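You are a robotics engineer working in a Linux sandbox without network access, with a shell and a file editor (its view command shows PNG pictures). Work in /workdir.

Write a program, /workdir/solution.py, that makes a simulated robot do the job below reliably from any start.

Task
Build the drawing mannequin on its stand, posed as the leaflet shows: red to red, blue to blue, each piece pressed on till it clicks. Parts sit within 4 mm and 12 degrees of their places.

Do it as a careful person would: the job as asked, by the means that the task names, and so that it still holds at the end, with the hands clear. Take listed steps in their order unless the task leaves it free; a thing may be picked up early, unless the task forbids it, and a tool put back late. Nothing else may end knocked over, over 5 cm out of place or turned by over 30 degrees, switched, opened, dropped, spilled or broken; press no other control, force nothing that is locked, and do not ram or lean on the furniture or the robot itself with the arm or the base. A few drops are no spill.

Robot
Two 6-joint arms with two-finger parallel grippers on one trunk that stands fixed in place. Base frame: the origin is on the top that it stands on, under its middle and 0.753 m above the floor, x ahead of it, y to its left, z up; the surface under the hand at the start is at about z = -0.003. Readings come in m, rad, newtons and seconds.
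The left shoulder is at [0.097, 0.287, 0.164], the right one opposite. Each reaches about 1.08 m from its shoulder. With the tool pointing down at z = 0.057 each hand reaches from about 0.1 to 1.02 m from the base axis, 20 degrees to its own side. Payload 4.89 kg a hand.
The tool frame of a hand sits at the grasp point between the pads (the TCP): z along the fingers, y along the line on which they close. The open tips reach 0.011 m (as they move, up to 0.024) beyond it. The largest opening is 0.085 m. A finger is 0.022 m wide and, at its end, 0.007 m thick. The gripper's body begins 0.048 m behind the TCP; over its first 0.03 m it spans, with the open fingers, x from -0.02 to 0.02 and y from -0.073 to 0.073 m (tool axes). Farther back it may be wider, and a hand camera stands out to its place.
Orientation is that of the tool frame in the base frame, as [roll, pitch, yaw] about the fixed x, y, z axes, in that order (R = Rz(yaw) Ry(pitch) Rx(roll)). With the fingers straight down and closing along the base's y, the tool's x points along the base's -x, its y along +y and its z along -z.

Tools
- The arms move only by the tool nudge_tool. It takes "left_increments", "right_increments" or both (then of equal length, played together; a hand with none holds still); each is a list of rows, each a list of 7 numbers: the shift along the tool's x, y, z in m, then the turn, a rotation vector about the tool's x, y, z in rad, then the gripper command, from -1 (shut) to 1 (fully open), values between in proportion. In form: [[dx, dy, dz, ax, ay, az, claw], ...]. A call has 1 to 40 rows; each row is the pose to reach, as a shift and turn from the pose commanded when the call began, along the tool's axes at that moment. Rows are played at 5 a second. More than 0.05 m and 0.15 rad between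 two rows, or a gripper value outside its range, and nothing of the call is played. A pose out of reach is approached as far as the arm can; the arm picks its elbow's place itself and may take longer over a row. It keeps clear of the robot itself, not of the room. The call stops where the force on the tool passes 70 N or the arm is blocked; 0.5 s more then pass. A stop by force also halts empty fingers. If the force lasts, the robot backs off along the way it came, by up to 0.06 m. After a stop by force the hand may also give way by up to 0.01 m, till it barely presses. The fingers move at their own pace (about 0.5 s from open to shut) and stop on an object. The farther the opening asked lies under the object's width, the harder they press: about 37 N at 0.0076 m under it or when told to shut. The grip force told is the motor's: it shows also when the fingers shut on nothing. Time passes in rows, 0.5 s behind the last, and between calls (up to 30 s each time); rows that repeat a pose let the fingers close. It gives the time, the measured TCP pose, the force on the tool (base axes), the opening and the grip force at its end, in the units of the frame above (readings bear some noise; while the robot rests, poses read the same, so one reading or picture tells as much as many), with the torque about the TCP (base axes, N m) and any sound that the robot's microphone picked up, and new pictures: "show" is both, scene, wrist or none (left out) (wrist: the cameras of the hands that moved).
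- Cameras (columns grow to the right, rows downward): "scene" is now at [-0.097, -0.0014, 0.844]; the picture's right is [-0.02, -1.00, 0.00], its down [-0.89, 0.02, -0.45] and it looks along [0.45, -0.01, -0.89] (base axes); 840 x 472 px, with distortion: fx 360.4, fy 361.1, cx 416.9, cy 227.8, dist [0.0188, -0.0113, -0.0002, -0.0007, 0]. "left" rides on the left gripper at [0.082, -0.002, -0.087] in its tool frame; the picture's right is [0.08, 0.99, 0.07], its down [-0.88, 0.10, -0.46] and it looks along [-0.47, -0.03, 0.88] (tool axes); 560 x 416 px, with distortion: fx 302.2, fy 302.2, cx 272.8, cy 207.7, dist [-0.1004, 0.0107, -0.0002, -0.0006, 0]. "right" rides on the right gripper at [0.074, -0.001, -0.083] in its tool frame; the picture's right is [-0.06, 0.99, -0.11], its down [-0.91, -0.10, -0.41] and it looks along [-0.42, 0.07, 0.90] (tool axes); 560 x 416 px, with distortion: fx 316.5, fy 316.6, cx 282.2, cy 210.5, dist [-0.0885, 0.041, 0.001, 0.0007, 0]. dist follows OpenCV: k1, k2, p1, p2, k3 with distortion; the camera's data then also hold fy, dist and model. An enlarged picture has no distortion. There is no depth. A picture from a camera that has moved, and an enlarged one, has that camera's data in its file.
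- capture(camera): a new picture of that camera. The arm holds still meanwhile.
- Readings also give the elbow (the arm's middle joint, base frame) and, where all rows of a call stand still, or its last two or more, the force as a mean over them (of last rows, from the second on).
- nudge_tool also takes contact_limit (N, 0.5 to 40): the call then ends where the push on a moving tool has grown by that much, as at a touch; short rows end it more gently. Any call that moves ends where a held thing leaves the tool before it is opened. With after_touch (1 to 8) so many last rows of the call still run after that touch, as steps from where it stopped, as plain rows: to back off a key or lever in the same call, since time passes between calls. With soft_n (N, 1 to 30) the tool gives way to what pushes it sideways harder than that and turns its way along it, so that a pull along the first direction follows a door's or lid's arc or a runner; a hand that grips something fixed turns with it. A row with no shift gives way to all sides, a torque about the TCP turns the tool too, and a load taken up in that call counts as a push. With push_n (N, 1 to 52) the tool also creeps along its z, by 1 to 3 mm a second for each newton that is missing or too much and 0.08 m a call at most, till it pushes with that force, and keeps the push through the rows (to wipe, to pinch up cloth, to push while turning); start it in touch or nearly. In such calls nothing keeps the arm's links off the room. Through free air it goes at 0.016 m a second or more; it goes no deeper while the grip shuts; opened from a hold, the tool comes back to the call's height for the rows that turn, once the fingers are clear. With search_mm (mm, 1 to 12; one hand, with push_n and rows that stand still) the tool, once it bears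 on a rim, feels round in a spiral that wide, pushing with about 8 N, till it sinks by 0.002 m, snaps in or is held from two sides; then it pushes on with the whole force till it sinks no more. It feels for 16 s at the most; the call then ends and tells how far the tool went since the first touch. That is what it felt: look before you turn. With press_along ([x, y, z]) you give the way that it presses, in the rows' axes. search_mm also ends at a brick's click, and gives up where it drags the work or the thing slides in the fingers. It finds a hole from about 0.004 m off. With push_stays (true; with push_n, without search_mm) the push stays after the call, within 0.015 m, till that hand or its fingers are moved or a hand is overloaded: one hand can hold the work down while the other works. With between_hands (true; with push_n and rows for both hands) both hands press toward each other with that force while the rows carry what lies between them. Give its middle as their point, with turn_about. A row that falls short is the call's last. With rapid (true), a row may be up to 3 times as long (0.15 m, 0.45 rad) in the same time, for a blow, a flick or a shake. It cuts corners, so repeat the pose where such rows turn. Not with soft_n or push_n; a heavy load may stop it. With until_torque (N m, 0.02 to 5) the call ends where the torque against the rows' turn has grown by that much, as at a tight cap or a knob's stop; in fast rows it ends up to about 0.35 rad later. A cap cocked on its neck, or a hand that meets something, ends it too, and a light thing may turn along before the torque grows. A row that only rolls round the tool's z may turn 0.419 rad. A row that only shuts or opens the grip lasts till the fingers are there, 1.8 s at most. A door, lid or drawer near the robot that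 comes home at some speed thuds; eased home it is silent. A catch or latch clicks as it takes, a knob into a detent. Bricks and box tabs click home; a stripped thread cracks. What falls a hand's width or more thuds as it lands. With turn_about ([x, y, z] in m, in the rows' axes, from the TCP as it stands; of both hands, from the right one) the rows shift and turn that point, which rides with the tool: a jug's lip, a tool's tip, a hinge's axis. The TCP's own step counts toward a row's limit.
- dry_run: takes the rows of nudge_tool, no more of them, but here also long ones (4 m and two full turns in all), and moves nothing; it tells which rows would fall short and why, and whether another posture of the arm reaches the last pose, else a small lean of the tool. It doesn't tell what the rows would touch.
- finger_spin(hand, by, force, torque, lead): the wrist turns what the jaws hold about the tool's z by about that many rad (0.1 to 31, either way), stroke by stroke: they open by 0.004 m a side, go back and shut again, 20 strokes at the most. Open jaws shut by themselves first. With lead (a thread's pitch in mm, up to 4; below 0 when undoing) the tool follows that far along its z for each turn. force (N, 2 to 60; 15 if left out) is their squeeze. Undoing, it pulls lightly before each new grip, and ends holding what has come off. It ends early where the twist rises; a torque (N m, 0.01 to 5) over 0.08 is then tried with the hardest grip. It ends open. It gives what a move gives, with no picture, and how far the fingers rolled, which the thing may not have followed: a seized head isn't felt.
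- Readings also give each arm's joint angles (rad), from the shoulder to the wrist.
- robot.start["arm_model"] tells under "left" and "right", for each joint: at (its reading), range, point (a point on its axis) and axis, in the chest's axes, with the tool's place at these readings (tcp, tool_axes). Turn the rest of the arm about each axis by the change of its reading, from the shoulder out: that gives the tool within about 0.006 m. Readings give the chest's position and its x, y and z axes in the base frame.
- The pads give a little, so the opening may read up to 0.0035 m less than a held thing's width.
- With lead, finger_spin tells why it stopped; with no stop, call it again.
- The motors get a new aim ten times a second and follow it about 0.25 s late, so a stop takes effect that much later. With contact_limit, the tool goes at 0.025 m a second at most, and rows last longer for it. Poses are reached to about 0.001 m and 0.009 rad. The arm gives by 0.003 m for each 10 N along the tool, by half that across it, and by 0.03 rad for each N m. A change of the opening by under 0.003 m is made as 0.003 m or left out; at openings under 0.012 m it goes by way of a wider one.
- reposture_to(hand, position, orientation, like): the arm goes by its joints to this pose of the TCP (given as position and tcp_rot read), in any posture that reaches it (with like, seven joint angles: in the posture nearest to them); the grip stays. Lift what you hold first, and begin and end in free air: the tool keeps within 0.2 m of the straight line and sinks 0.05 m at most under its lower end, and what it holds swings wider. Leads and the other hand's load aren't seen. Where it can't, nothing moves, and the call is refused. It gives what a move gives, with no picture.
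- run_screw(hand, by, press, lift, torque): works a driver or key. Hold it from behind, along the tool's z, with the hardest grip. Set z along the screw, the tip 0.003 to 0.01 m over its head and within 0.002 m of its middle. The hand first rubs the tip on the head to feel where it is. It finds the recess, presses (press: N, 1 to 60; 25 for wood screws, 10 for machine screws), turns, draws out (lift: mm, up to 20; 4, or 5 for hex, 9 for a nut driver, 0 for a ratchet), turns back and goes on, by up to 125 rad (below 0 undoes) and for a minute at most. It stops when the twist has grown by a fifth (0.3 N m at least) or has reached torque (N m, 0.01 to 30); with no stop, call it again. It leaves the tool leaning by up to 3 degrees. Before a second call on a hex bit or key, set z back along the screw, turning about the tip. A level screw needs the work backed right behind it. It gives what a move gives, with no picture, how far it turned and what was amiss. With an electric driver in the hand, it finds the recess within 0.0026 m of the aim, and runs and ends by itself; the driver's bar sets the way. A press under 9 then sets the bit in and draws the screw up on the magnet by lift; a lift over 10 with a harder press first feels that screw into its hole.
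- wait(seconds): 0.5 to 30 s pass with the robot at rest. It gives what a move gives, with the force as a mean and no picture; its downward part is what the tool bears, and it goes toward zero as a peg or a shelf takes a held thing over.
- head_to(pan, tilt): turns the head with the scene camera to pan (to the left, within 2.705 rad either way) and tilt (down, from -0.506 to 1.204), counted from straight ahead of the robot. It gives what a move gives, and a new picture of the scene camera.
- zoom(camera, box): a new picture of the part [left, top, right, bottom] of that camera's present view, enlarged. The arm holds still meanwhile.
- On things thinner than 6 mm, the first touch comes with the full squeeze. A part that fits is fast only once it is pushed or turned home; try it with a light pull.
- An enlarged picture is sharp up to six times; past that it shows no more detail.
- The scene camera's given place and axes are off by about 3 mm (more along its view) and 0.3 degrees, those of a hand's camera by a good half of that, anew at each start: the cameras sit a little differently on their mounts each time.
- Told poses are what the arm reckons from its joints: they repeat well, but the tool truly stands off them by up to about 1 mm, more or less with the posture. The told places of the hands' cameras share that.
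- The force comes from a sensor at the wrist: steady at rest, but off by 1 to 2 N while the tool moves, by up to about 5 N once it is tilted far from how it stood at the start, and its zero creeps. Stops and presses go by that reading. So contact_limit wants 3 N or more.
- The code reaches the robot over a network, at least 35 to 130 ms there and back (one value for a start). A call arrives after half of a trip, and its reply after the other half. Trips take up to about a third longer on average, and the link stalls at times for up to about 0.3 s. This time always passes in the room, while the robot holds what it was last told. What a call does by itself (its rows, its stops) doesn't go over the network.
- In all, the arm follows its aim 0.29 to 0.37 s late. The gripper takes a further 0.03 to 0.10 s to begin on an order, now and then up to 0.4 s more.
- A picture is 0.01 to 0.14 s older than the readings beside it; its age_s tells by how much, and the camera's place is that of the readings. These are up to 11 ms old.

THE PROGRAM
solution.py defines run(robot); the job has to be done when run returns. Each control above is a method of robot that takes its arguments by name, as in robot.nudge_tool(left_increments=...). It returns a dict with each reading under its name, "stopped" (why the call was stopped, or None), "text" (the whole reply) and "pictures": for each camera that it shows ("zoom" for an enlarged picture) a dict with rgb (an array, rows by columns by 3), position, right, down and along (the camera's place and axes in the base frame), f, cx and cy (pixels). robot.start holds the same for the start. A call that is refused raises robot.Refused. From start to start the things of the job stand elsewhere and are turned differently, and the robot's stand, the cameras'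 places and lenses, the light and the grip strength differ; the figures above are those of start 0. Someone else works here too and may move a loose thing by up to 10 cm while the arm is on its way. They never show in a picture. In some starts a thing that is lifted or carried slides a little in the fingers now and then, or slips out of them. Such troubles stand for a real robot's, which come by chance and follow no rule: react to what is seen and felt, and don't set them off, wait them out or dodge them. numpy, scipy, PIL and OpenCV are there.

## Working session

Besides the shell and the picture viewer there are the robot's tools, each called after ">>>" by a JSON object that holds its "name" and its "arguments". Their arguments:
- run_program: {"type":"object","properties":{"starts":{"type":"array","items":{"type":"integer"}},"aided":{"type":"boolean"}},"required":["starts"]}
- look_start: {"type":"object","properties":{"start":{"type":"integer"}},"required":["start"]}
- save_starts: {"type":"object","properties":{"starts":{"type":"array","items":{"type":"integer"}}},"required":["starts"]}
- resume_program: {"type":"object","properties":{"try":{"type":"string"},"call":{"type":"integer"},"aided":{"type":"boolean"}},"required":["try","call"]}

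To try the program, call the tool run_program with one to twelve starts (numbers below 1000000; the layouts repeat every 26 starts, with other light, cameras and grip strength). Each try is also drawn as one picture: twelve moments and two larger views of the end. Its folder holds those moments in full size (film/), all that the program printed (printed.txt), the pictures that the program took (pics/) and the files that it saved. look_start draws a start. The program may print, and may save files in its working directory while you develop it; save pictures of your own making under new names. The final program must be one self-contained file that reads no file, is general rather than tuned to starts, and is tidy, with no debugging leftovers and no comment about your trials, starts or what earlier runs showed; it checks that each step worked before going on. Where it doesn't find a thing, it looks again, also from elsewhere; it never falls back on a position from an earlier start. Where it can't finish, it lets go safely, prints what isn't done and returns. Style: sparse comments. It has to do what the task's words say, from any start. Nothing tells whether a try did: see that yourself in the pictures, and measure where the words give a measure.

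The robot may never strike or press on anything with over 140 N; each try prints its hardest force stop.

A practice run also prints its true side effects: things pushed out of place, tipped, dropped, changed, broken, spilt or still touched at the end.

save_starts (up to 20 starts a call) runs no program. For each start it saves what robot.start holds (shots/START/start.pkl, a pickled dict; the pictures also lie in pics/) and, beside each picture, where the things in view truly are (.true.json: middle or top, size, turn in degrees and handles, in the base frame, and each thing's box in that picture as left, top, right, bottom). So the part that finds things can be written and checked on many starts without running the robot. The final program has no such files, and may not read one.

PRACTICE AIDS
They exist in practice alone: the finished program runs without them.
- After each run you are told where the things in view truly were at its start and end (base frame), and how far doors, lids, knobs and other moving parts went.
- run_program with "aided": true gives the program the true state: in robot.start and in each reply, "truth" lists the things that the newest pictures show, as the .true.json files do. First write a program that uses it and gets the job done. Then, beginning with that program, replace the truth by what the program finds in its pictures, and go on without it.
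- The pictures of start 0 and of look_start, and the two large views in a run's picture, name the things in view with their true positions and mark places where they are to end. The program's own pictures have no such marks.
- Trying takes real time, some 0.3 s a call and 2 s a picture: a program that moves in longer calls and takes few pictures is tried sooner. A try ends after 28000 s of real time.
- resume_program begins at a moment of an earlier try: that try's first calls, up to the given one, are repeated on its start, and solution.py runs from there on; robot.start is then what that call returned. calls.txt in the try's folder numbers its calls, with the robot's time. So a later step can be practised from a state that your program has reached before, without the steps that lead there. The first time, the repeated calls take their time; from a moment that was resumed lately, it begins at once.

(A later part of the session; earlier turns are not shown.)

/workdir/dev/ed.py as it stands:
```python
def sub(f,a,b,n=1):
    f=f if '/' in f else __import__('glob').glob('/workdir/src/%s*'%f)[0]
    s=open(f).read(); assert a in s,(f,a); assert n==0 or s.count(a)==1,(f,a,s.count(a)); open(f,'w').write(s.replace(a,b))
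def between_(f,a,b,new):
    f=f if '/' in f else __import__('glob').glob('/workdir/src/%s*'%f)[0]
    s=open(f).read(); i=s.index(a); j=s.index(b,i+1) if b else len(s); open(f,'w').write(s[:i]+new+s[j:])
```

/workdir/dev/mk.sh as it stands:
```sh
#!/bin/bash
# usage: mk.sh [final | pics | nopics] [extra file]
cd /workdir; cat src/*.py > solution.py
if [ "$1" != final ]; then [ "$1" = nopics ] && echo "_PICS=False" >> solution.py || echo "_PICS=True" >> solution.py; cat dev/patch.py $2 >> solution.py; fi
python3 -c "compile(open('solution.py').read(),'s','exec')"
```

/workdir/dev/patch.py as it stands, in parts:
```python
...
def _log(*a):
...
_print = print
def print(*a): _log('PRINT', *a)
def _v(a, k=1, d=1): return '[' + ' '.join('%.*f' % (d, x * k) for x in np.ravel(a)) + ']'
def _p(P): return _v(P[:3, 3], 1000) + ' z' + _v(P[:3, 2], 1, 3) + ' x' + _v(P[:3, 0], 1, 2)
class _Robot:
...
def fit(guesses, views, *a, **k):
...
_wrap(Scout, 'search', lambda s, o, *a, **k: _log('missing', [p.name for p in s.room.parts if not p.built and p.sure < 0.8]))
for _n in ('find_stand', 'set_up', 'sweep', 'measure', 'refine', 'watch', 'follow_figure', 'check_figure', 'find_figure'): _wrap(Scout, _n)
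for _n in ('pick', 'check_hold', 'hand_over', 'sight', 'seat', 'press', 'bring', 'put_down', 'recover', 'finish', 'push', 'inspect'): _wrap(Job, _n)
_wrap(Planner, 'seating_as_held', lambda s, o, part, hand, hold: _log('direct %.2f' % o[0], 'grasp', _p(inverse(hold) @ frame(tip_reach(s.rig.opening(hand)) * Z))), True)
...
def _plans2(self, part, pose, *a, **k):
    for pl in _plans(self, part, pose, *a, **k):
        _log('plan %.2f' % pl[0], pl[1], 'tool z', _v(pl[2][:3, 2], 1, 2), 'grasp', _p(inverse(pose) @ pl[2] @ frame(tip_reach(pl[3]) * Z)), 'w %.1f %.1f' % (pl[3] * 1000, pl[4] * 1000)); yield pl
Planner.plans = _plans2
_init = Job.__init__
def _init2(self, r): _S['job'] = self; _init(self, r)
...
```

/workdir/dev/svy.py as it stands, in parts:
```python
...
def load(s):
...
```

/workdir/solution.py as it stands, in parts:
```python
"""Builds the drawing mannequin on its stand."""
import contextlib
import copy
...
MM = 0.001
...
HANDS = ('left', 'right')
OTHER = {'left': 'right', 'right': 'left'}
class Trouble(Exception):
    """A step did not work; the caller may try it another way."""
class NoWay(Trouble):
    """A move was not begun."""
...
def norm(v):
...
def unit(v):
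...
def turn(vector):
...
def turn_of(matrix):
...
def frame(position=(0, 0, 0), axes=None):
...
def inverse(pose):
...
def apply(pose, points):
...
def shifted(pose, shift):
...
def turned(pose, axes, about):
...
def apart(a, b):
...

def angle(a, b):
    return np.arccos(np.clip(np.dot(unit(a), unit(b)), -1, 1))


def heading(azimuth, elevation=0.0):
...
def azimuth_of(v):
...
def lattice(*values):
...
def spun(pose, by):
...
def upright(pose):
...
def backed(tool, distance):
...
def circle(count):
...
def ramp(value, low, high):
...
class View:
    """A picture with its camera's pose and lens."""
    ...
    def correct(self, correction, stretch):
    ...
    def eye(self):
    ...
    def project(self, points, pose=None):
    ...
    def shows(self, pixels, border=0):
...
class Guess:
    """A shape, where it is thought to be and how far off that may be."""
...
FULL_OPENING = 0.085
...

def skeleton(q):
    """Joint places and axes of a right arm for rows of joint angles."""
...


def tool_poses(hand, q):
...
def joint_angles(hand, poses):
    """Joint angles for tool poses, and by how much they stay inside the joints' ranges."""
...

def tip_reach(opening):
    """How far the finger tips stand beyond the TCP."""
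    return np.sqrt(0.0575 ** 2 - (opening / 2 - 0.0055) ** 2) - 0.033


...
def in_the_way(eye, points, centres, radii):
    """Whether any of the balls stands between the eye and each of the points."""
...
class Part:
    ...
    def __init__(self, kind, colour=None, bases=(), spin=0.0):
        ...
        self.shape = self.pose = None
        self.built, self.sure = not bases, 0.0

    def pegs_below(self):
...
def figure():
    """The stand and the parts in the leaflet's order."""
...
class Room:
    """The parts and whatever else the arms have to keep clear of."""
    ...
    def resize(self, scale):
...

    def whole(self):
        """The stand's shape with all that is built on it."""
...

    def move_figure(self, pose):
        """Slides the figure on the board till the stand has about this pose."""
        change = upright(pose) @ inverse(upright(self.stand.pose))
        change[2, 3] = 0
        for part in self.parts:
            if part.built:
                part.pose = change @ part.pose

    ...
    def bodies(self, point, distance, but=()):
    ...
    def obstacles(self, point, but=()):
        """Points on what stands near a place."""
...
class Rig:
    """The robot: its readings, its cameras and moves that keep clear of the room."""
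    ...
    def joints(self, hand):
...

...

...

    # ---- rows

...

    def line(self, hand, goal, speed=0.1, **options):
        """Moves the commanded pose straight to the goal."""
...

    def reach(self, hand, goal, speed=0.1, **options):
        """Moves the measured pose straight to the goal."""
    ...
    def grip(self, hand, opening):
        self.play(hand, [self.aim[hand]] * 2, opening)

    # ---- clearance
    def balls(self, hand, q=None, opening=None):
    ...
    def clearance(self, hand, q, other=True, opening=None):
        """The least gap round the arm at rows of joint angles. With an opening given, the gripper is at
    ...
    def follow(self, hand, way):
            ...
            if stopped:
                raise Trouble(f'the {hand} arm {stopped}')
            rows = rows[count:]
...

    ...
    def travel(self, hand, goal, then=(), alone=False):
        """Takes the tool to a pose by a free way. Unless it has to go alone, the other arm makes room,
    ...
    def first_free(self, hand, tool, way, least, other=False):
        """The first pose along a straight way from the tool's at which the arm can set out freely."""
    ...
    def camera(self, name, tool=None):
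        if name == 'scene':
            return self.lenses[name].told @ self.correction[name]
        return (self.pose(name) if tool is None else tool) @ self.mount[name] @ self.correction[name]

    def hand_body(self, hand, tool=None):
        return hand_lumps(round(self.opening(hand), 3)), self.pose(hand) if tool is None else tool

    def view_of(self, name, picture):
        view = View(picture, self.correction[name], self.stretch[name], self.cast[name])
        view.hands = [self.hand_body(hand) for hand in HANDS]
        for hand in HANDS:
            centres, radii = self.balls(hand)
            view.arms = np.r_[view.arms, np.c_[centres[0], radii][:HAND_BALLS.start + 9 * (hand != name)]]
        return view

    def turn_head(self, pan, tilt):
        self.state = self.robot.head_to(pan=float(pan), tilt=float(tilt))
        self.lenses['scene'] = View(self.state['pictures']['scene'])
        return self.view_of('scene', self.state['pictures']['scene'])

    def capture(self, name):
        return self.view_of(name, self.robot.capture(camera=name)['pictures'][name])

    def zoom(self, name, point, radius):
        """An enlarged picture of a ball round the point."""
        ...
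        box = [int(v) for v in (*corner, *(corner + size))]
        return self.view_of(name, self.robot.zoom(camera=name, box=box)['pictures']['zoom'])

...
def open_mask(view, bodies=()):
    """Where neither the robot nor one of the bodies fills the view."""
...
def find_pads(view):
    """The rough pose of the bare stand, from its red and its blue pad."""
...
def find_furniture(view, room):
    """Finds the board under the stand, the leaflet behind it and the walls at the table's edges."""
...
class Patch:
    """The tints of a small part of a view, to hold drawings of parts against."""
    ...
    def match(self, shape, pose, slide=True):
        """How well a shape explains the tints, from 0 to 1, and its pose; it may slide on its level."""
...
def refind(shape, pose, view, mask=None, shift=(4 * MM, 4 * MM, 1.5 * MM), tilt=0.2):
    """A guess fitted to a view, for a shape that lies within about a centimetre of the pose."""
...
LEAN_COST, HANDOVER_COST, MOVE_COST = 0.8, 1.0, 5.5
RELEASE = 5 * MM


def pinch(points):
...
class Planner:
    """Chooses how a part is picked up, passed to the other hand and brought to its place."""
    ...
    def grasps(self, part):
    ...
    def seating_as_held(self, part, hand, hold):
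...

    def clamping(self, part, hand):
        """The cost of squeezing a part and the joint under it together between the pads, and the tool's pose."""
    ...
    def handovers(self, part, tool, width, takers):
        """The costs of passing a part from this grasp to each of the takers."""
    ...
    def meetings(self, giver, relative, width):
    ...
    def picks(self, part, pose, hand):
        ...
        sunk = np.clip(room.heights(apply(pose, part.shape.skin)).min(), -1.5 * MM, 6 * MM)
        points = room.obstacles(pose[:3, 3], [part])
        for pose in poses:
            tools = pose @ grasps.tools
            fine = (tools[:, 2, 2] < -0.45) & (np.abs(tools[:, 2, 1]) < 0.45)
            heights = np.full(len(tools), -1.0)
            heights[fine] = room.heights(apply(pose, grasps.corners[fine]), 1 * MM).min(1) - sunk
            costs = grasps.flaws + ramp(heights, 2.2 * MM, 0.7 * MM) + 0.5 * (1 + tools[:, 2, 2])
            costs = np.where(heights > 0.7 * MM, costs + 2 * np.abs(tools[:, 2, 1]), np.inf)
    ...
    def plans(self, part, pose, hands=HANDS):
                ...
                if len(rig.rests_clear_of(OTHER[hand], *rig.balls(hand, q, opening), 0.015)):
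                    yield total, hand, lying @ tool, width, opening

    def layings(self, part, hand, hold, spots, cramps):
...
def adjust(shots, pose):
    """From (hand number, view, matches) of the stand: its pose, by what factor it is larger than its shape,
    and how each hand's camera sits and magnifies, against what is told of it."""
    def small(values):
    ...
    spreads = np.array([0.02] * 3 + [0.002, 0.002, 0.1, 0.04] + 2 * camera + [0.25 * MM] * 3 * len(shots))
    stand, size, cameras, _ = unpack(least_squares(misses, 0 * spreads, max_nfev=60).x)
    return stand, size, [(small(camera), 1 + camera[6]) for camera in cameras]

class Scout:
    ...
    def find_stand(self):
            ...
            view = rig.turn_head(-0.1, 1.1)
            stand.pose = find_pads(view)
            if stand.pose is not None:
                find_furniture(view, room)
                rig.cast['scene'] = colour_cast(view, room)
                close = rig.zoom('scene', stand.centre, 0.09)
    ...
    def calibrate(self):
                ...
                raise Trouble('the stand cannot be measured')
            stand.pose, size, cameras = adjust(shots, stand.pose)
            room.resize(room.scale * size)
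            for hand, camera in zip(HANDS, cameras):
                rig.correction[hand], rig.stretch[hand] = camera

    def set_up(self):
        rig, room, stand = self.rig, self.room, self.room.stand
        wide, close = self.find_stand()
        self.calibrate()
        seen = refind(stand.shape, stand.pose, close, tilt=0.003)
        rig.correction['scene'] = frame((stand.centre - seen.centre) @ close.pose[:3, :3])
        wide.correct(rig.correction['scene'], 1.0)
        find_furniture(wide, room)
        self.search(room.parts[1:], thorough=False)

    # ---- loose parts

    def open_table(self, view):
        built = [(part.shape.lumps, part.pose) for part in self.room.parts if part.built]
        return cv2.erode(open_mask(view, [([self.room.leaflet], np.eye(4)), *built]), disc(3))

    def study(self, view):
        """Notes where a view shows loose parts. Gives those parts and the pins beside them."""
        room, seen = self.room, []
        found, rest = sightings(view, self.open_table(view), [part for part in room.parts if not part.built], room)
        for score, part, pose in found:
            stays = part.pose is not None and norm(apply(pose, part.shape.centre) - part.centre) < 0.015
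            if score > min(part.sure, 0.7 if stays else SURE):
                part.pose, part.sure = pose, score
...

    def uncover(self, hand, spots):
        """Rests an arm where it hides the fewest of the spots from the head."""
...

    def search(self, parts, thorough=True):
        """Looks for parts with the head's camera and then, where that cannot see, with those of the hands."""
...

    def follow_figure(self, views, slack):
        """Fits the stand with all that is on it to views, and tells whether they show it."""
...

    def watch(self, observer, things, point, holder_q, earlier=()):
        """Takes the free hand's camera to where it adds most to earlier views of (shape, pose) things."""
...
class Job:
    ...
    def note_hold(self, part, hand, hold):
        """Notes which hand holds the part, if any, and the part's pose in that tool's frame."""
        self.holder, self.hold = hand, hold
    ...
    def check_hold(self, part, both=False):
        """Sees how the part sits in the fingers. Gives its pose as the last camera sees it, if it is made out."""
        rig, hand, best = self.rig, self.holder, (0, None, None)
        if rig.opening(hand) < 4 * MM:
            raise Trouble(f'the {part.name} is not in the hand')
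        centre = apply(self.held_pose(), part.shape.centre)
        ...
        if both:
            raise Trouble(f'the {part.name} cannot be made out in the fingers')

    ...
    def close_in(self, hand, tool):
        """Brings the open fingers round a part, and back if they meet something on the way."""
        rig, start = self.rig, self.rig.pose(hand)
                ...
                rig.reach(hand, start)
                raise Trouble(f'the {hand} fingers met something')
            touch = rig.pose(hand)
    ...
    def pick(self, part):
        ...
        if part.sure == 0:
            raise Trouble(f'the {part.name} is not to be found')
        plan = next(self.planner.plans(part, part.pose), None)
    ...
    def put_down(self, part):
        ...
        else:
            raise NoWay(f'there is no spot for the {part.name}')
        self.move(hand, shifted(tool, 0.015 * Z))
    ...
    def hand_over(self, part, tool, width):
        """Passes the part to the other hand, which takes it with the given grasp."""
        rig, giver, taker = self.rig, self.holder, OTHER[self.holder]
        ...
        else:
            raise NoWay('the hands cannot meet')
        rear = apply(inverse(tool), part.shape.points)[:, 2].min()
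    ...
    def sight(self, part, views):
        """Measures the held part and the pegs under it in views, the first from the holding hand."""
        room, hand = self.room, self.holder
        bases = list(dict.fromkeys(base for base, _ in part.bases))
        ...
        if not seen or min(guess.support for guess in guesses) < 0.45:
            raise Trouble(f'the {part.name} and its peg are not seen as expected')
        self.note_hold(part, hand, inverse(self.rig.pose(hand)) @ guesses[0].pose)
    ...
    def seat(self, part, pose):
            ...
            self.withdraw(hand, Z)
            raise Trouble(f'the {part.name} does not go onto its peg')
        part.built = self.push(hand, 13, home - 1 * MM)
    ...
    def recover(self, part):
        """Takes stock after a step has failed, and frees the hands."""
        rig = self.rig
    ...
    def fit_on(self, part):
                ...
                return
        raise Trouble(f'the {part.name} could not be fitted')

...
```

```bash
cd /workdir && cp -r src /tmp/src_bak1 && cat > src/70_job.py <<'E'
# ---------------------------------------------------------------- the job

HOVER = 0.013
GRIPPED_PUSH, HARDEST_PUSH = 13.0, 50.0
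FIGURE_STIFFNESS = 9.0  # N m a radian


class Job:
    def __init__(self, robot):
        self.room = Room()
        self.rig = Rig(robot, self.room)
        self.scout, self.planner = Scout(self.rig, self.room), Planner(self.rig, self.room)
        self.holder = self.hold = None
        self.tries = collections.Counter()

    # ---- holding

    def note_hold(self, part, hand, hold):
        """Notes which hand holds the part, if any, and the part's pose in that tool's frame."""
        if hand != self.holder:
            self.tries.clear()
        self.holder, self.hold = hand, hold
        self.rig.load = {name: np.zeros((0, 4)) for name in HANDS}
        if hand:
            part.pose, part.sure, part.perched = None, 0.0, False
            self.rig.load[hand] = np.c_[apply(hold, part.shape.balls[:, :3]), part.shape.balls[:, 3]]

    def held_pose(self):
        return self.rig.pose(self.holder) @ self.hold

    def held_guess(self, part, swing=0.0, slide=(0, 0, 0)):
        tool = self.rig.pose(self.holder)
        pads = apply(tool, (tip_reach(self.rig.opening(self.holder)) - 5 * MM) * Z)
        pose = turned(tool @ shifted(self.hold, slide), turn(swing * tool[:3, 1]), pads)
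        guess = Guess(part.shape, pose, 3 * MM, 0.3, 0.3)
        closing = np.outer(tool[:3, 1], tool[:3, 1])
        guess.belief += block_diag(closing / (1 * MM) ** 2, (np.eye(3) - closing) / 0.04 ** 2)
        return guess

    def check_hold(self, part, both=False):
        """Sees how the part sits in the fingers. Gives its pose as the last camera sees it, if it is made out."""
        rig, hand, best = self.rig, self.holder, (0, None, None)
        if rig.opening(hand) < 4 * MM:
            raise Trouble(f'the {part.name} is not in the hand')
        centre = apply(self.held_pose(), part.shape.centre)
        views = [rig.zoom(name, centre, part.shape.radius + 0.012) for name in (hand, OTHER[hand])[:1 + both]]
        changes = lattice(np.arange(-6, 7) / 4, (0, -6 * MM, 6 * MM), [0], (0, -6 * MM, 6 * MM))
        for k, (swing, *slide) in enumerate(changes[np.argsort(norm(changes * [1, 120, 0, 120]))]):
            guess = self.held_guess(part, swing, slide)
            shifts = fit([guess], views, 2.5 * MM, np.array([0.01, 0.7])[:len(views)] * MM)
            count = sum(len(edges.points) for edges in guess.edges)
            if count > 45 and guess.support > max(best[0] + 0.05, 0.65 if k else 0.5):
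                best = guess.support, guess.pose, shifts[-1]
            if best[0] > 0.75 - 0.01 * k or (k == 0 and count <= 45 and not both) or k > 40:
                break
        if best[0]:
            self.note_hold(part, hand, inverse(rig.pose(hand)) @ best[1])
            return shifted(best[1], best[2])
        if both:
            raise Trouble(f'the {part.name} cannot be made out in the fingers')

    def move(self, hand, goal, speed=0.1):
        stopped = self.rig.reach(hand, goal, speed)
        if stopped:
            raise Trouble(f'the {hand} arm {stopped}')

    def close_in(self, hand, tool):
        """Brings the open fingers round a part, and back if they meet something on the way."""
        rig, start = self.rig, self.rig.pose(hand)
        if rig.reach(hand, tool, 0.025, contact_limit=6):
            if apart(rig.pose(hand), tool)[0] > 2.5 * MM:
                rig.reach(hand, start)
                raise Trouble(f'the {hand} fingers met something')
            touch = rig.pose(hand)
            rig.reach(hand, backed(touch, 5 * MM))
            rig.reach(hand, backed(touch, 1.2 * MM))

    def grasp(self, part, hand, pose, tool, width):
        """Shuts a hand on a part that has this pose, with the tool's pose given in the part's frame."""
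        rig = self.rig
        self.close_in(hand, pose @ tool)
        hold = inverse(rig.pose(hand)) @ pose
        rig.grip(hand, 0)
        if abs(rig.opening(hand) - width) > 3 * MM:
            self.let_go(hand, width)
            raise Trouble(f'the {hand} fingers missed the {part.name}')
        self.note_hold(part, hand, shifted(hold, -(hold @ tool)[1, 3] * Y))

    def withdraw(self, hand, way=None):
        tool = self.rig.pose(hand)
        self.move(hand, self.rig.first_free(hand, tool, -tool[:3, 2] if way is None else way, 0.04, True), 0.08)

    def let_go(self, hand, width=0.0):
        self.rig.grip(hand, max(self.rig.opening(hand), width) + RELEASE)
        self.withdraw(hand)

    # ---- picking up and putting down

    def pick(self, part):
        if part.sure < 0.7:
            self.scout.search([part])
        if part.sure == 0:
            raise Trouble(f'the {part.name} is not to be found')
        plan = next(self.planner.plans(part, part.pose), None)
        self.take(part, self.scout.measure(part, plan.hand if plan else nearer_hand(part.centre)))
        self.withdraw(self.holder, Z)

    def take(self, part, views):
        """Grips a part that has just been measured in these views."""
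        rig = self.rig
        for plan in itertools.islice(self.planner.plans(part, part.pose), 10):
            rig.grip(plan.hand, plan.opening)
            with contextlib.suppress(NoWay):
                rig.travel(plan.hand, rig.first_free(plan.hand, plan.tool, -plan.tool[:3, 2], 0.04), [plan.tool])
                break
        else:
            raise Trouble(f'the {part.name} cannot be gripped where it is')
        tool = inverse(part.pose) @ plan.tool
        rear = apply(inverse(tool), part.shape.points)[:, 2].min()
        self.move(plan.hand, backed(plan.tool, tip_reach(plan.opening) - rear + 0.01))
        self.scout.refine(part, views + [rig.zoom(plan.hand, part.centre, part.shape.radius + 0.01)])
        part.grasped.append(plan.number)
        self.grasp(part, plan.hand, part.pose, tool, plan.width)

    def put_down(self, part):
        """Lays the part on a free spot of the board."""
        rig, hand = self.rig, self.holder
        for pose in self.planner.layings(part, hand, self.hold, *self.scout.free_spots(part.shape.radius)):
            tool = pose @ inverse(self.hold)
            with contextlib.suppress(NoWay):
                rig.travel(hand, rig.first_free(hand, tool, Z, 0.04), [tool])
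                break
        else:
            raise NoWay(f'there is no spot for the {part.name}')
        rig.reach(hand, shifted(tool, -3 * MM * Z), 0.012, contact_limit=4)
        part.pose, part.sure = self.held_pose(), 0.75
        self.note_hold(part, None, None)
        self.let_go(hand)

    # ---- from hand to hand

    def hand_over(self, part, tool, width):
        """Passes the part to the other hand, which takes it with the given grasp."""
        rig, giver, taker = self.rig, self.holder, OTHER[self.holder]
        relative = self.hold @ tool
        rig.grip(taker, width + 0.008)
        for meeting in itertools.islice(self.planner.meetings(giver, relative, width), 0, 24, 4):
            with contextlib.suppress(NoWay):
                rig.travel(giver, meeting)
                goal = meeting @ relative
                rig.travel(taker, rig.first_free(taker, goal, -goal[:3, 2], 0.04, True), alone=True)
                break
        else:
            raise NoWay('the hands cannot meet')
        rear = apply(inverse(tool), part.shape.points)[:, 2].min()
        for near in (False, True):
            pose = self.check_hold(part, both=True)
            if differ(pose @ tool, goal):
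                return self.withdraw(taker)
            if not near:
                self.move(taker, backed(pose @ tool, tip_reach(width) - rear + 0.01))
        self.grasp(part, taker, pose, tool, width)
        self.let_go(giver)

    # ---- setting on

    def sight(self, part, views):
        """Measures the held part and the pegs under it in views, the first from the holding hand.
        Gives the part's place as they show it."""
        room, hand = self.room, self.holder
        slack = np.r_[0.01 * MM, np.full(len(views) - 1, 0.7 * MM)]
        self.scout.follow_figure(views, slack, [(part.shape.lumps, self.held_pose())])
        bases = [base for base, _ in part.bases]
        held, below = self.held_guess(part), [Guess(base.shape, base.pose, 0.7 * MM, 0.01, 0.03) for base in bases]
        fit([held, *below], views, 1.2 * MM, slack, room.bodies(bases[0].centre, 0.1, bases))
        if min(guess.support for guess in (held, *below)) < 0.45:
            raise Trouble(f'the {part.name} and its peg are not seen as expected')
        self.note_hold(part, hand, inverse(self.rig.pose(hand)) @ held.pose)
        pegs = [apply(guess.pose, guess.shape.pegs[peg]) for guess, (_, peg) in zip(below, part.bases)]
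        return frame(np.mean(pegs, 0), room.place(part)[:3, :3])

    def push(self, hand, free, limit, lowest):
        """Presses straight down by steps till a click is heard, the force has grown from its free reading by
        the limit or the TCP is that low, and lets up again."""
        rig = self.rig
        start = rig.pose(hand)
        bias = rig.aim[hand] @ inverse(start)
        give = start[:3, :3] @ np.diag([0.17, 0.17, 0.33]) @ start[:3, :3].T * MM
        for _ in range(20):
            force = rig.force(hand) - free
            aslant = norm(force[:2]) > 8 + 0.2 * force[2]
            if rig.clicks > 0 or force[2] > limit or aslant or rig.pose(hand)[2, 3] < lowest:
                break
            rig.line(hand, shifted(rig.aim[hand], give @ (force * [0.4, 0.4, 0] - 6.5 * Z)), 0.01)
        rig.line(hand, bias @ rig.pose(hand), 0.02)

    def feel_for_peg(self, pose):
        """Lowers the held part at the pose, and if need be round it. Gives the free force reading once the
        socket has gone over the peg."""
        rig, hand = self.rig, self.holder
        # Far from the figure's axis a peg gives way, downward and outward.
        outward = (pose - self.room.stand.pose)[:3, 3] * [1, 1, 0]
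        sag = outward @ outward / FIGURE_STIFFNESS
        home = shifted(pose @ inverse(self.hold), sag * unit(outward))

        def height():
            return rig.pose(hand)[2, 3] - home[2, 3] + sag * (rig.force(hand) - free)[2]

        for aside in [0 * Z] + [0.9 * MM * heading(azimuth_of(outward) + 2 * by) for by in circle(5)]:
            self.move(hand, shifted(home, aside + 0.01 * Z), 0.03)
            free = rig.force(hand)
            rig.reach(hand, shifted(home, aside + 2.5 * sag * Z), 0.01, contact_limit=5)
            if height() > 3 * MM:
                self.push(hand, free, 3, home[2, 3] + 3 * MM)
            if rig.clicks > 0 or height() < 3.5 * MM:
                return free
            self.move(hand, shifted(rig.pose(hand), (2 * MM + 5 * sag) * Z), 0.03)

    def seat(self, part, pose):
        """Lines the held part up over its peg, sets it on, presses as hard as the grip allows and lets go."""
        rig, room, hand, observer = self.rig, self.room, self.holder, OTHER[self.holder]
        spin, tool = inverse(room.place(part)) @ pose, pose @ inverse(self.hold)
        poses = [shifted(tool, HOVER * Z), tool, shifted(tool, 0.06 * Z), backed(tool, 0.06)]
        base = part.bases[0][0]

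        def watch(earlier):
            things = [(part.shape, shifted(pose, HOVER * Z)), (base.shape, base.pose)]
            self.scout.watch(observer, things, pose[:3, 3] + HOVER * Z, joint_angles(hand, poses)[0], earlier)

        def view(name):
            return rig.zoom(name, (apply(self.held_pose(), part.shape.centre) + pose[:3, 3]) / 2, 0.055)

        rig.travel(hand, rig.first_free(hand, tool, Z, 0.035), poses)
        rig.grip(observer, FULL_OPENING)
        watch([])
        self.check_hold(part, both=True)
        place = self.sight(part, [view(hand), view(observer)]) @ spin
        if differ(place @ inverse(self.hold), tool):
            return
        for _ in range(2):
            self.move(hand, shifted(place @ inverse(self.hold), (HOVER + 6 * MM) * Z), 0.06)
            views = [view(hand), view(observer)]
            with contextlib.suppress(NoWay):
                watch(views[1:])
            place = self.sight(part, views + [view(observer)]) @ spin
            free = self.feel_for_peg(place)
            if free is not None:
                break
        else:
            self.withdraw(hand, Z)
            raise Trouble(f'the {part.name} does not go onto its peg')
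        if part.kind != 'forearm':
            self.push(hand, free, GRIPPED_PUSH, (place @ inverse(self.hold))[2, 3] - 1 * MM)
        self.note_hold(part, None, None)
        part.pose, part.perched = room.place(part), True
        self.let_go(hand)

    # ---- pressing home

    def approach(self, part, choose, opening, way=None):
        """Takes the hand that suits best to the outset of a move onto the tool pose that is chosen for it."""
        rig = self.rig
        options = [(*choose(part, hand), hand) for hand in HANDS]
        for cost, tool, hand in sorted(options, key=lambda item: item[0] + 4 * norm(rig.pose(item[2])[:3, 3] - part.centre)):
            if np.isfinite(cost):
                with contextlib.suppress(NoWay):
                    rig.grip(hand, min(opening, rig.asked[hand]))
                    rig.travel(hand, rig.first_free(hand, tool, -tool[:3, 2], 0.04), [tool])
                    rig.grip(hand, opening)
                    return hand, tool
        raise NoWay(f'no hand gets at the {part.name}')

    def press(self, part):
        """Presses a part down its peg with the shut finger tips."""
        hand, tool = self.approach(part, self.planner.pressing, 0.0)
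        self.move(hand, shifted(tool, 8 * MM * Z))
        free = self.rig.force(hand)
        self.rig.reach(hand, tool, 0.01, contact_limit=5)
        self.push(hand, free, HARDEST_PUSH, tool[2, 3] - 7 * MM)
        self.withdraw(hand)

    def squeeze(self, part):
        """Squeezes a forearm and its elbow together, which puts no load on the figure."""
        hand, tool = self.approach(part, self.planner.squeezing, FULL_OPENING)
        self.close_in(hand, tool)
        for opening in (0.075, 0.066, 0):
            if self.rig.clicks <= 0:
                self.rig.grip(hand, opening * self.room.scale)
        self.let_go(hand, FULL_OPENING)

    def fasten(self, part):
        """Takes a part that was left on its peg a step nearer to being fast."""
        rig, room = self.rig, self.room
        self.tries['fasten'] += 1
        views = self.scout.inspect(part)
        askew = views and room.twist(part) * norm(part.shape.points[:, :2]).max() > (1.6 + 0.5 * len(part.grasped)) * MM
        if rig.clicks > 0:
            room.fix(part)
        elif not views:
            part.pose, part.sure, part.perched = None, 0.0, False
            raise Trouble(f'the {part.name} is not on its peg')
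        elif askew or self.tries['fasten'] > 2:
            pose = part.pose
            self.take(part, views)
            hand, start = self.holder, rig.pose(self.holder)
            if rig.reach(hand, shifted(start, 8 * MM * Z), 0.004, contact_limit=4.5) and rig.opening(hand) > 4 * MM:
                self.move(hand, start, 0.01)
                self.note_hold(part, None, None)
                part.pose, part.perched, rig.clicks = pose, True, int(not askew)
                return self.let_go(hand)
            self.withdraw(hand, Z)
        elif part.kind == 'forearm':
            self.squeeze(part)
        else:
            self.press(part)

    # ---- the whole

    def bring(self, part):
        """Takes the held part a step nearer to its place, by the cheapest means that has not failed too often."""
        hand, planner, tries = self.holder, self.planner, self.tries
        self.check_hold(part)
        cost, pose = planner.seating_as_held(part, hand, self.hold)
        options = [(cost - 0.7, self.seat, [pose]), (MOVE_COST + 1.5, self.put_down, [])]
        takers = planner.takers(part, OTHER[hand])
        if takers:
            costs = planner.handovers(part, inverse(self.hold), self.rig.opening(hand), takers)
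            costs += tries[self.hand_over] * self.rig.random.random(len(costs))
            widths = planner.grasps(part).widths[takers[1]]
            options += [(costs[k], self.hand_over, [takers[0][k], widths[k]]) for k in np.argsort(costs)[:8]]
        for cost, means, details in sorted(options, key=lambda option: option[0] + 1.2 * max(tries[option[1]] - 1, 0)):
            if np.isfinite(cost):
                tries[means] += 1
                with contextlib.suppress(NoWay):
                    return means(part, *details)
                tries[means] -= 1
        raise Trouble(f'the {part.name} can be taken nowhere')

    def recover(self, part):
        """Takes stock after a step has failed, and frees the hands."""
        rig, room = self.rig, self.room
        rig.settle()
        if self.holder:
            near = norm((self.held_pose() - room.place(part))[:3, 3]) < 0.02
            if rig.opening(self.holder) < 4 * MM or (near and rig.clicks > 0):
                hand = self.holder
                self.note_hold(part, None, None)
                if near:
                    part.pose, part.perched = room.place(part), True
                    self.let_go(hand)
        for hand in sorted(HANDS, key=lambda name: name == self.holder):
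            if rig.clearance(hand, rig.joints(hand))[0] < 0:
                self.withdraw(hand, Z if hand == self.holder else None)

    def fit_on(self, part):
        self.rig.clicks = 0
        for _ in range(30):
            try:
                if not self.room.stand.sure:
                    self.scout.find_figure()
                (self.bring if self.holder else self.fasten if part.perched else self.pick)(part)
            except Trouble as trouble:
                print(f'Trying again: {trouble}.')
                with contextlib.suppress(Trouble):
                    self.recover(part)
            if part.built:
                return
        if self.holder:
            self.put_down(part)
        raise Trouble(f'the {part.name} could not be fitted')

    def build(self):
        self.scout.set_up()
        try:
            for part in self.room.parts:
                if not part.built:
                    self.fit_on(part)
            return self.scout.faults()
        finally:
            for hand in HANDS:
                with contextlib.suppress(Trouble):
                    self.scout.uncover(hand, self.room.stand.centre)


def run(robot):
    job = Job(robot)
    try:
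        faults = job.build()
    except Trouble as trouble:
        faults = [str(trouble), 'still to be pressed on: ' + ', '.join(part.name for part in job.room.parts if not part.built)]
    print(f'Not done: {"; ".join(faults)}.' if faults else 'The mannequin is built; every piece clicked and sits in its place.')
E
python3 - <<'E'
exec(open('dev/ed.py').read())
sub('00',"import contextlib","import collections\nimport contextlib")
sub('00',"def angle(a, b):\n    return np.arccos(np.clip(np.dot(unit(a), unit(b)), -1, 1))\n","def differ(a, b):\n    distance, swing = apart(a, b)\n    return distance > 4 * MM or swing > 0.1\n")
sub('30',"def skeleton(","def nearer_hand(point):\n    return HANDS[int(point[1] < 0)]\n\n\ndef skeleton(")
sub('35',"        self.built, self.sure = not bases, 0.0\n","        self.built, self.perched, self.sure, self.grasped = not bases, False, 0.0, []\n")
sub('35',"    def whole(self):",'''    def twist(self, part):
        return 0.0 if part.shape.round else apart(upright(part.pose), self.place(part))[1]

    def fix(self, part):
        """Notes that a part has clicked home, which leaves only its turn about a single peg open."""
        place = self.place(part)
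        axes = (place if part.shape.round or len(part.bases) > 1 else upright(part.pose))[:3, :3]
        part.pose, part.sure, part.built, part.perched = frame(place[:3, 3], axes), 1.0, True, False

    def whole(self):''')
sub('35',"""        \"\"\"Slides the figure on the board till the stand has about this pose.\"\"\"
        change = upright(pose) @ inverse(upright(self.stand.pose))
        change[2, 3] = 0
        for part in self.parts:
            if part.built:
""","""        change = upright(pose) @ inverse(upright(self.stand.pose))
        for part in self.parts:
            if part.built or part.perched:
""")
# rig
between_('40',"    # ---- rows","    def line(",'''    # ---- calls

    def call(self, control, **arguments):
        """Uses one of the robot's controls, noting the readings and the joints that were heard."""
        try:
            reply = getattr(self.robot, control)(**arguments)
        except self.robot.Refused as refusal:
            raise Trouble(f'the robot refused: {refusal}') from None
        for sounds in re.findall('heard:.*', reply['text']):
            self.clicks += bool(re.search('snap|click', sounds)) - bool(re.search(r'\\bpop', sounds))
        if 'left_position' in reply:
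            self.state = reply
        return reply

    def settle(self):
        self.call('wait', seconds=1.0)

    def play(self, hand, poses, opening=None, **options):
        """Plays tool poses as the rows of one call and tells why it stopped, if it did."""
        if opening is not None:
            self.asked[hand] = min(opening, FULL_OPENING)
        steps = inverse(self.aim[hand]) @ np.array(poses)
        claw = max(2 * self.asked[hand] / FULL_OPENING - 1, -1)
        rows = np.c_[steps[:, :3, 3], turn_of(steps[:, :3, :3]), np.full(len(steps), claw)]
        reply = self.call('nudge_tool', **{hand + '_increments': rows.tolist()}, **options)
        self.aim[hand] = self.pose(hand) if reply['stopped'] or 'out of reach' in reply['text'] else poses[-1]
        return reply['stopped']

''')
sub('40',"""        self.play(hand, [self.aim[hand]] * 2, opening)
""","""        for _ in range(2):
            if not self.play(hand, [self.aim[hand]] * 2, opening):
                break
""")
sub('40',"""        self.state = self.robot.head_to(pan=float(pan), tilt=float(tilt))
        self.lenses['scene'] = View(self.state['pictures']['scene'])
        return self.view_of('scene', self.state['pictures']['scene'])
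""","""        picture = self.call('head_to', pan=float(pan), tilt=float(tilt))['pictures']['scene']
        self.lenses['scene'] = View(picture)
        return self.view_of('scene', picture)
""")
sub('40',"self.robot.capture(camera=name)['pictures'][name])\n\n    def zoom","self.call('capture', camera=name)['pictures'][name])\n\n    def zoom")
sub('40',"self.robot.zoom(camera=name, box=box)","self.call('zoom', camera=name, box=box)")
# planner
sub('50',"RELEASE = 5 * MM\n","RELEASE = 5 * MM\nPlan = collections.namedtuple('Plan', 'cost hand number tool width opening')\n")
sub('50',"yield total, hand, lying @ tool, width, opening","yield Plan(total, hand, k, lying @ tool, width, opening)")
sub('50',"def clamping(","def squeezing(")
sub('50',"""        points = room.obstacles(pose[:3, 3], [part])
        for pose in poses:""","""        points = room.obstacles(pose[:3, 3], [part])
        marks = grasps.tools[:, :3] @ [0, 0, -0.01, 1]
        flaws = grasps.flaws + 0.7 * ramp(norm(marks[:, None] - marks[part.grasped]), 0.02, 0).sum(1)
        for pose in poses:""")
sub('50',"costs = grasps.flaws + ramp(heights","costs = flaws + ramp(heights")
# scout
sub('60',"""    stand, size, cameras, _ = unpack(least_squares(misses, 0 * spreads, max_nfev=60).x)
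    return stand, size,""","""    values = least_squares(misses, 0 * spreads, max_nfev=60).x
    stand, size, cameras, _ = unpack(values)
    return np.abs(values).max(), stand, size,""")
sub('60',"""    \"\"\"From (hand number, view, matches) of the stand: its pose, by what factor it is larger than its shape,
    and how each hand's camera sits and magnifies, against what is told of it.\"\"\"""","""    \"\"\"From (hand number, view, matches) of the stand: how far they disagree, its pose, by what factor it is
    larger than its shape, and how each hand's camera sits and magnifies, against what is told of it.\"\"\"""")
sub('60',"            stand.pose, size, cameras = adjust(shots, stand.pose)\n","            strain, pose, size, cameras = adjust(shots, stand.pose)\n            stand.pose, stand.sure = upright(pose), 1.0\n")
between_('60',"""                rig.correction[hand], rig.stretch[hand] = camera
""","    # ---- loose parts",'''                rig.correction[hand], rig.stretch[hand] = camera
        if strain > 6:
            raise Trouble('the views of the stand disagree')

    def set_up(self):
        rig, room, stand = self.rig, self.room, self.room.stand
        for left in range(3, -1, -1):
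            try:
                wide, close = self.find_stand()
                self.calibrate()
                seen = refind(stand.shape, stand.pose, close, tilt=0.003)
                if seen.support < 0.5:
                    raise Trouble('the stand has been moved')
                break
            except Trouble as trouble:
                if not left or room.walls is None:
                    raise
                print(f'Trying again: {trouble}.')
                self.clear_view(stand.centre)
        rig.correction['scene'] = frame((stand.centre - seen.centre) @ close.pose[:3, :3])
        wide.correct(rig.correction['scene'], 1.0)
        find_furniture(wide, room)
        self.search(room.parts[1:], thorough=False)

''')
sub('60',"""            stand.pose = find_pads(view)
            if stand.pose is not None:
""","""            pose = find_pads(view)
            if pose is not None:
                stand.pose = pose
""")
between_('60',"    def uncover(","    def search(",'''    def clear_view(self, spots):
        """Rests the arms where they hide the fewest of the spots from the head."""
        rig = self.rig
        for hand in HANDS:
            rests = rig.rests(hand)
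            centres, radii = rig.balls(hand, rests)
            hides = np.array([in_the_way(rig.camera('scene')[:3, 3], spots, row, radii).mean() for row in centres])
            hides += (rig.clearance(hand, rests) < rig.MARGIN) + 0.03 * np.arange(len(rests)) / len(rests)
            with contextlib.suppress(Trouble):
                self.look_from(hand, tool_poses(hand, rests), hides, alone=True)

''')
sub('60',"""            try:
                if name == 'scene':
                    for hand in HANDS:
                        self.uncover(hand, unseen)
                else:
                    crowd = (norm(unseen[:, None] - unseen) < 0.1).sum(1) * rig.random.uniform(0.3, 1, len(unseen))
                    self.look_anew(name, unseen[crowd.argmax()], (0.25, 0.33), (45, 60, 80), [])
            except NoWay:
                pass
""","""            if name == 'scene':
                self.clear_view(unseen)
            else:
                crowd = (norm(unseen[:, None] - unseen) < 0.1).sum(1) * rig.random.uniform(0.3, 1, len(unseen))
                with contextlib.suppress(NoWay):
                    self.look_anew(name, unseen[crowd.argmax()], (0.25, 0.33), (45, 60, 80), [])
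""")
between_('60',"    def follow_figure(","    def watch(",'''    def follow_figure(self, views, slack, others=(), spread=2.5 * MM):
        """Fits the stand with all that is on it to views."""
        room = self.room
        guess = Guess(room.whole(), room.stand.pose, spread, 0.002, 0.05)
        loose = [(part.shape.lumps, part.pose) for part in room.near(room.stand.centre, 0.3) if not part.built]
        fit([guess], views, spread, slack, [*loose, *others])
        room.stand.sure = float(guess.support > 0.45)
        if not room.stand.sure:
            raise Trouble('the figure is not seen where it stood')
        room.move_figure(guess.pose)

    def views_round(self, point, radius, count, views=()):
        """Adds views of a ball from ever other sides, by hands that are empty, till there are so many."""
        rig, views = self.rig, list(views)
        hands = [hand for hand in (nearer_hand(point), OTHER[nearer_hand(point)]) if not len(rig.load[hand])]
        for hand in (hands * count)[:count - len(views)]:
            self.look_anew(hand, point, (0.1 + 1.5 * radius, 0.16 + 1.5 * radius), (10, 25, 40), views)
            views.append(rig.zoom(hand, point, radius))
        return views

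    def find_figure(self):
        """Finds the figure anew, from the head first."""
        rig, room, stand = self.rig, self.room, self.room.stand
        self.clear_view(stand.centre + lattice((-0.1, 0, 0.1), (-0.1, 0, 0.1), [0]))
        view, whole = rig.zoom('scene', stand.centre, 0.22), room.whole()
        patch = Patch(view, stand.centre, 0.26, 1.5 * MM, open_mask(view, [([room.leaflet], np.eye(4))]))
        found = [patch.match(whole, spun(stand.pose, by)) for by in circle(72)]
        room.move_figure(max(found, key=lambda item: item[0])[1])
        self.follow_figure(self.views_round(stand.centre + 0.02 * Z, 0.08, 3), 0.5 * MM, spread=6 * MM)

    def inspect(self, part):
        """Measures a part that should be on its peg. Gives the views that show it there, if any."""
        rig, room = self.rig, self.room
        views = [rig.zoom(hand, part.centre, 0.055) for hand in HANDS if rig.faces(hand, part.centre)]
        for count, spins in ((2, 1), (4, 1 if part.shape.round or len(part.bases) > 1 else 18)):
            views = self.views_round(part.centre, 0.055, count, views)[-2:]
            with contextlib.suppress(Trouble):
                self.follow_figure(views, 0.5 * MM)
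            guesses = [Guess(part.shape, spun(room.place(part), by), 1.5 * MM, 0.05, 0.2) for by in circle(spins)]
            for guess in guesses:
                fit([guess], views, 2 * MM, 0.4 * MM, room.bodies(part.centre, 0.1, [part]))
            guess = max(guesses, key=lambda guess: guess.support)
            if guess.support > 0.55:
                part.pose = guess.pose
                return views
        if not room.stand.sure:
            raise Trouble('the figure is not seen where it stood')
        return []

    def faults(self):
        """Measures the finished figure against the stand and tells what is out of place."""
        room, faults = self.room, []
        views = self.views_round(room.stand.centre + 0.125 * Z, 0.145, 4)
        self.follow_figure(views, 0.6 * MM)
        ideal = Room()
        ideal.resize(room.scale)
        ideal.stand.pose = room.stand.pose
        for part, model in zip(room.parts[1:], ideal.parts[1:]):
            model.pose = ideal.place(model)
            guess = Guess(part.shape, part.pose, 1.5 * MM, 0.03, 0.1)
            fit([guess], views, 1.5 * MM, 0.5 * MM, room.bodies(part.centre, 0.2, [part]))
            distance, swing = norm(guess.centre - model.centre), apart(guess.pose, model.pose)[1]
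            if guess.support < 0.35:
                faults.append(f'the {part.name} is not seen in its place')
            elif distance > 4 * MM or swing > np.radians(12):
                faults.append(f'the {part.name} is off by {distance / MM:.1f} mm and {np.degrees(swing):.0f} degrees')
        return faults

''')
sub('40',"    def hand_body(",'''    def faces(self, hand, point):
        lens, camera = self.lenses[hand], self.camera(hand)
        return norm(point - camera[:3, 3]) < 0.35 and lens.shows(lens.project(point, camera), 30)

    def hand_body(''')
sub('70',"""            for hand in HANDS:
                with contextlib.suppress(Trouble):
                    self.scout.uncover(hand, self.room.stand.centre)
""","""            self.scout.clear_view(self.room.stand.centre)
""")
sub('70',"opening, way=None):\n        \"\"\"Takes the hand that suits","opening):\n        \"\"\"Takes the hand that suits")
P='/workdir/dev/patch.py'
sub(P,"'follow_figure', 'check_figure', 'find_figure')","'follow_figure', 'faults', 'find_figure', 'inspect')")
sub(P,"'recover', 'finish', 'push', 'inspect')","'recover', 'push', 'fasten', 'squeeze', 'take', 'feel_for_peg')")
sub(P,"""'tool z', _v(pl[2][:3, 2], 1, 2), 'grasp', _p(inverse(pose) @ pl[2] @ frame(tip_reach(pl[3]) * Z)), 'w %.1f %.1f' % (pl[3] * 1000, pl[4] * 1000))""","""'tool z', _v(pl.tool[:3, 2], 1, 2), 'grasp', _p(inverse(pose) @ pl.tool @ frame(tip_reach(pl.width) * Z)), 'w %.1f %.1f' % (pl.width * 1000, pl.opening * 1000))""")
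sub(P,"_init = Job.__init__","""_adjust = adjust
def adjust(*a):
    out = _adjust(*a); _log('strain %.1f' % out[0]); return out
_fs = Scout.find_stand
def _fs2(self):
    out = _fs(self); cv2.imwrite('leaflet.jpg', self.rig.zoom('scene', self.room.leaflet.centre, 0.17).rgb[..., ::-1]); return out
Scout.find_stand = _fs2
_init = Job.__init__""")
sub(P,"def print(*a): _log('PRINT', *a)","def print(*a):\n    _log('PRINT', *a)\n    if not a[0].startswith('Trying'): _print(a[0][:150])")
E
dev/mk.sh pics; grep -n "angle(" solution.py | grep -v "rectangle\|joint_angle"; python3 -m pyflakes solution.py 2>&1 | head
```

```text
python3.13: No module named pyflakes
```

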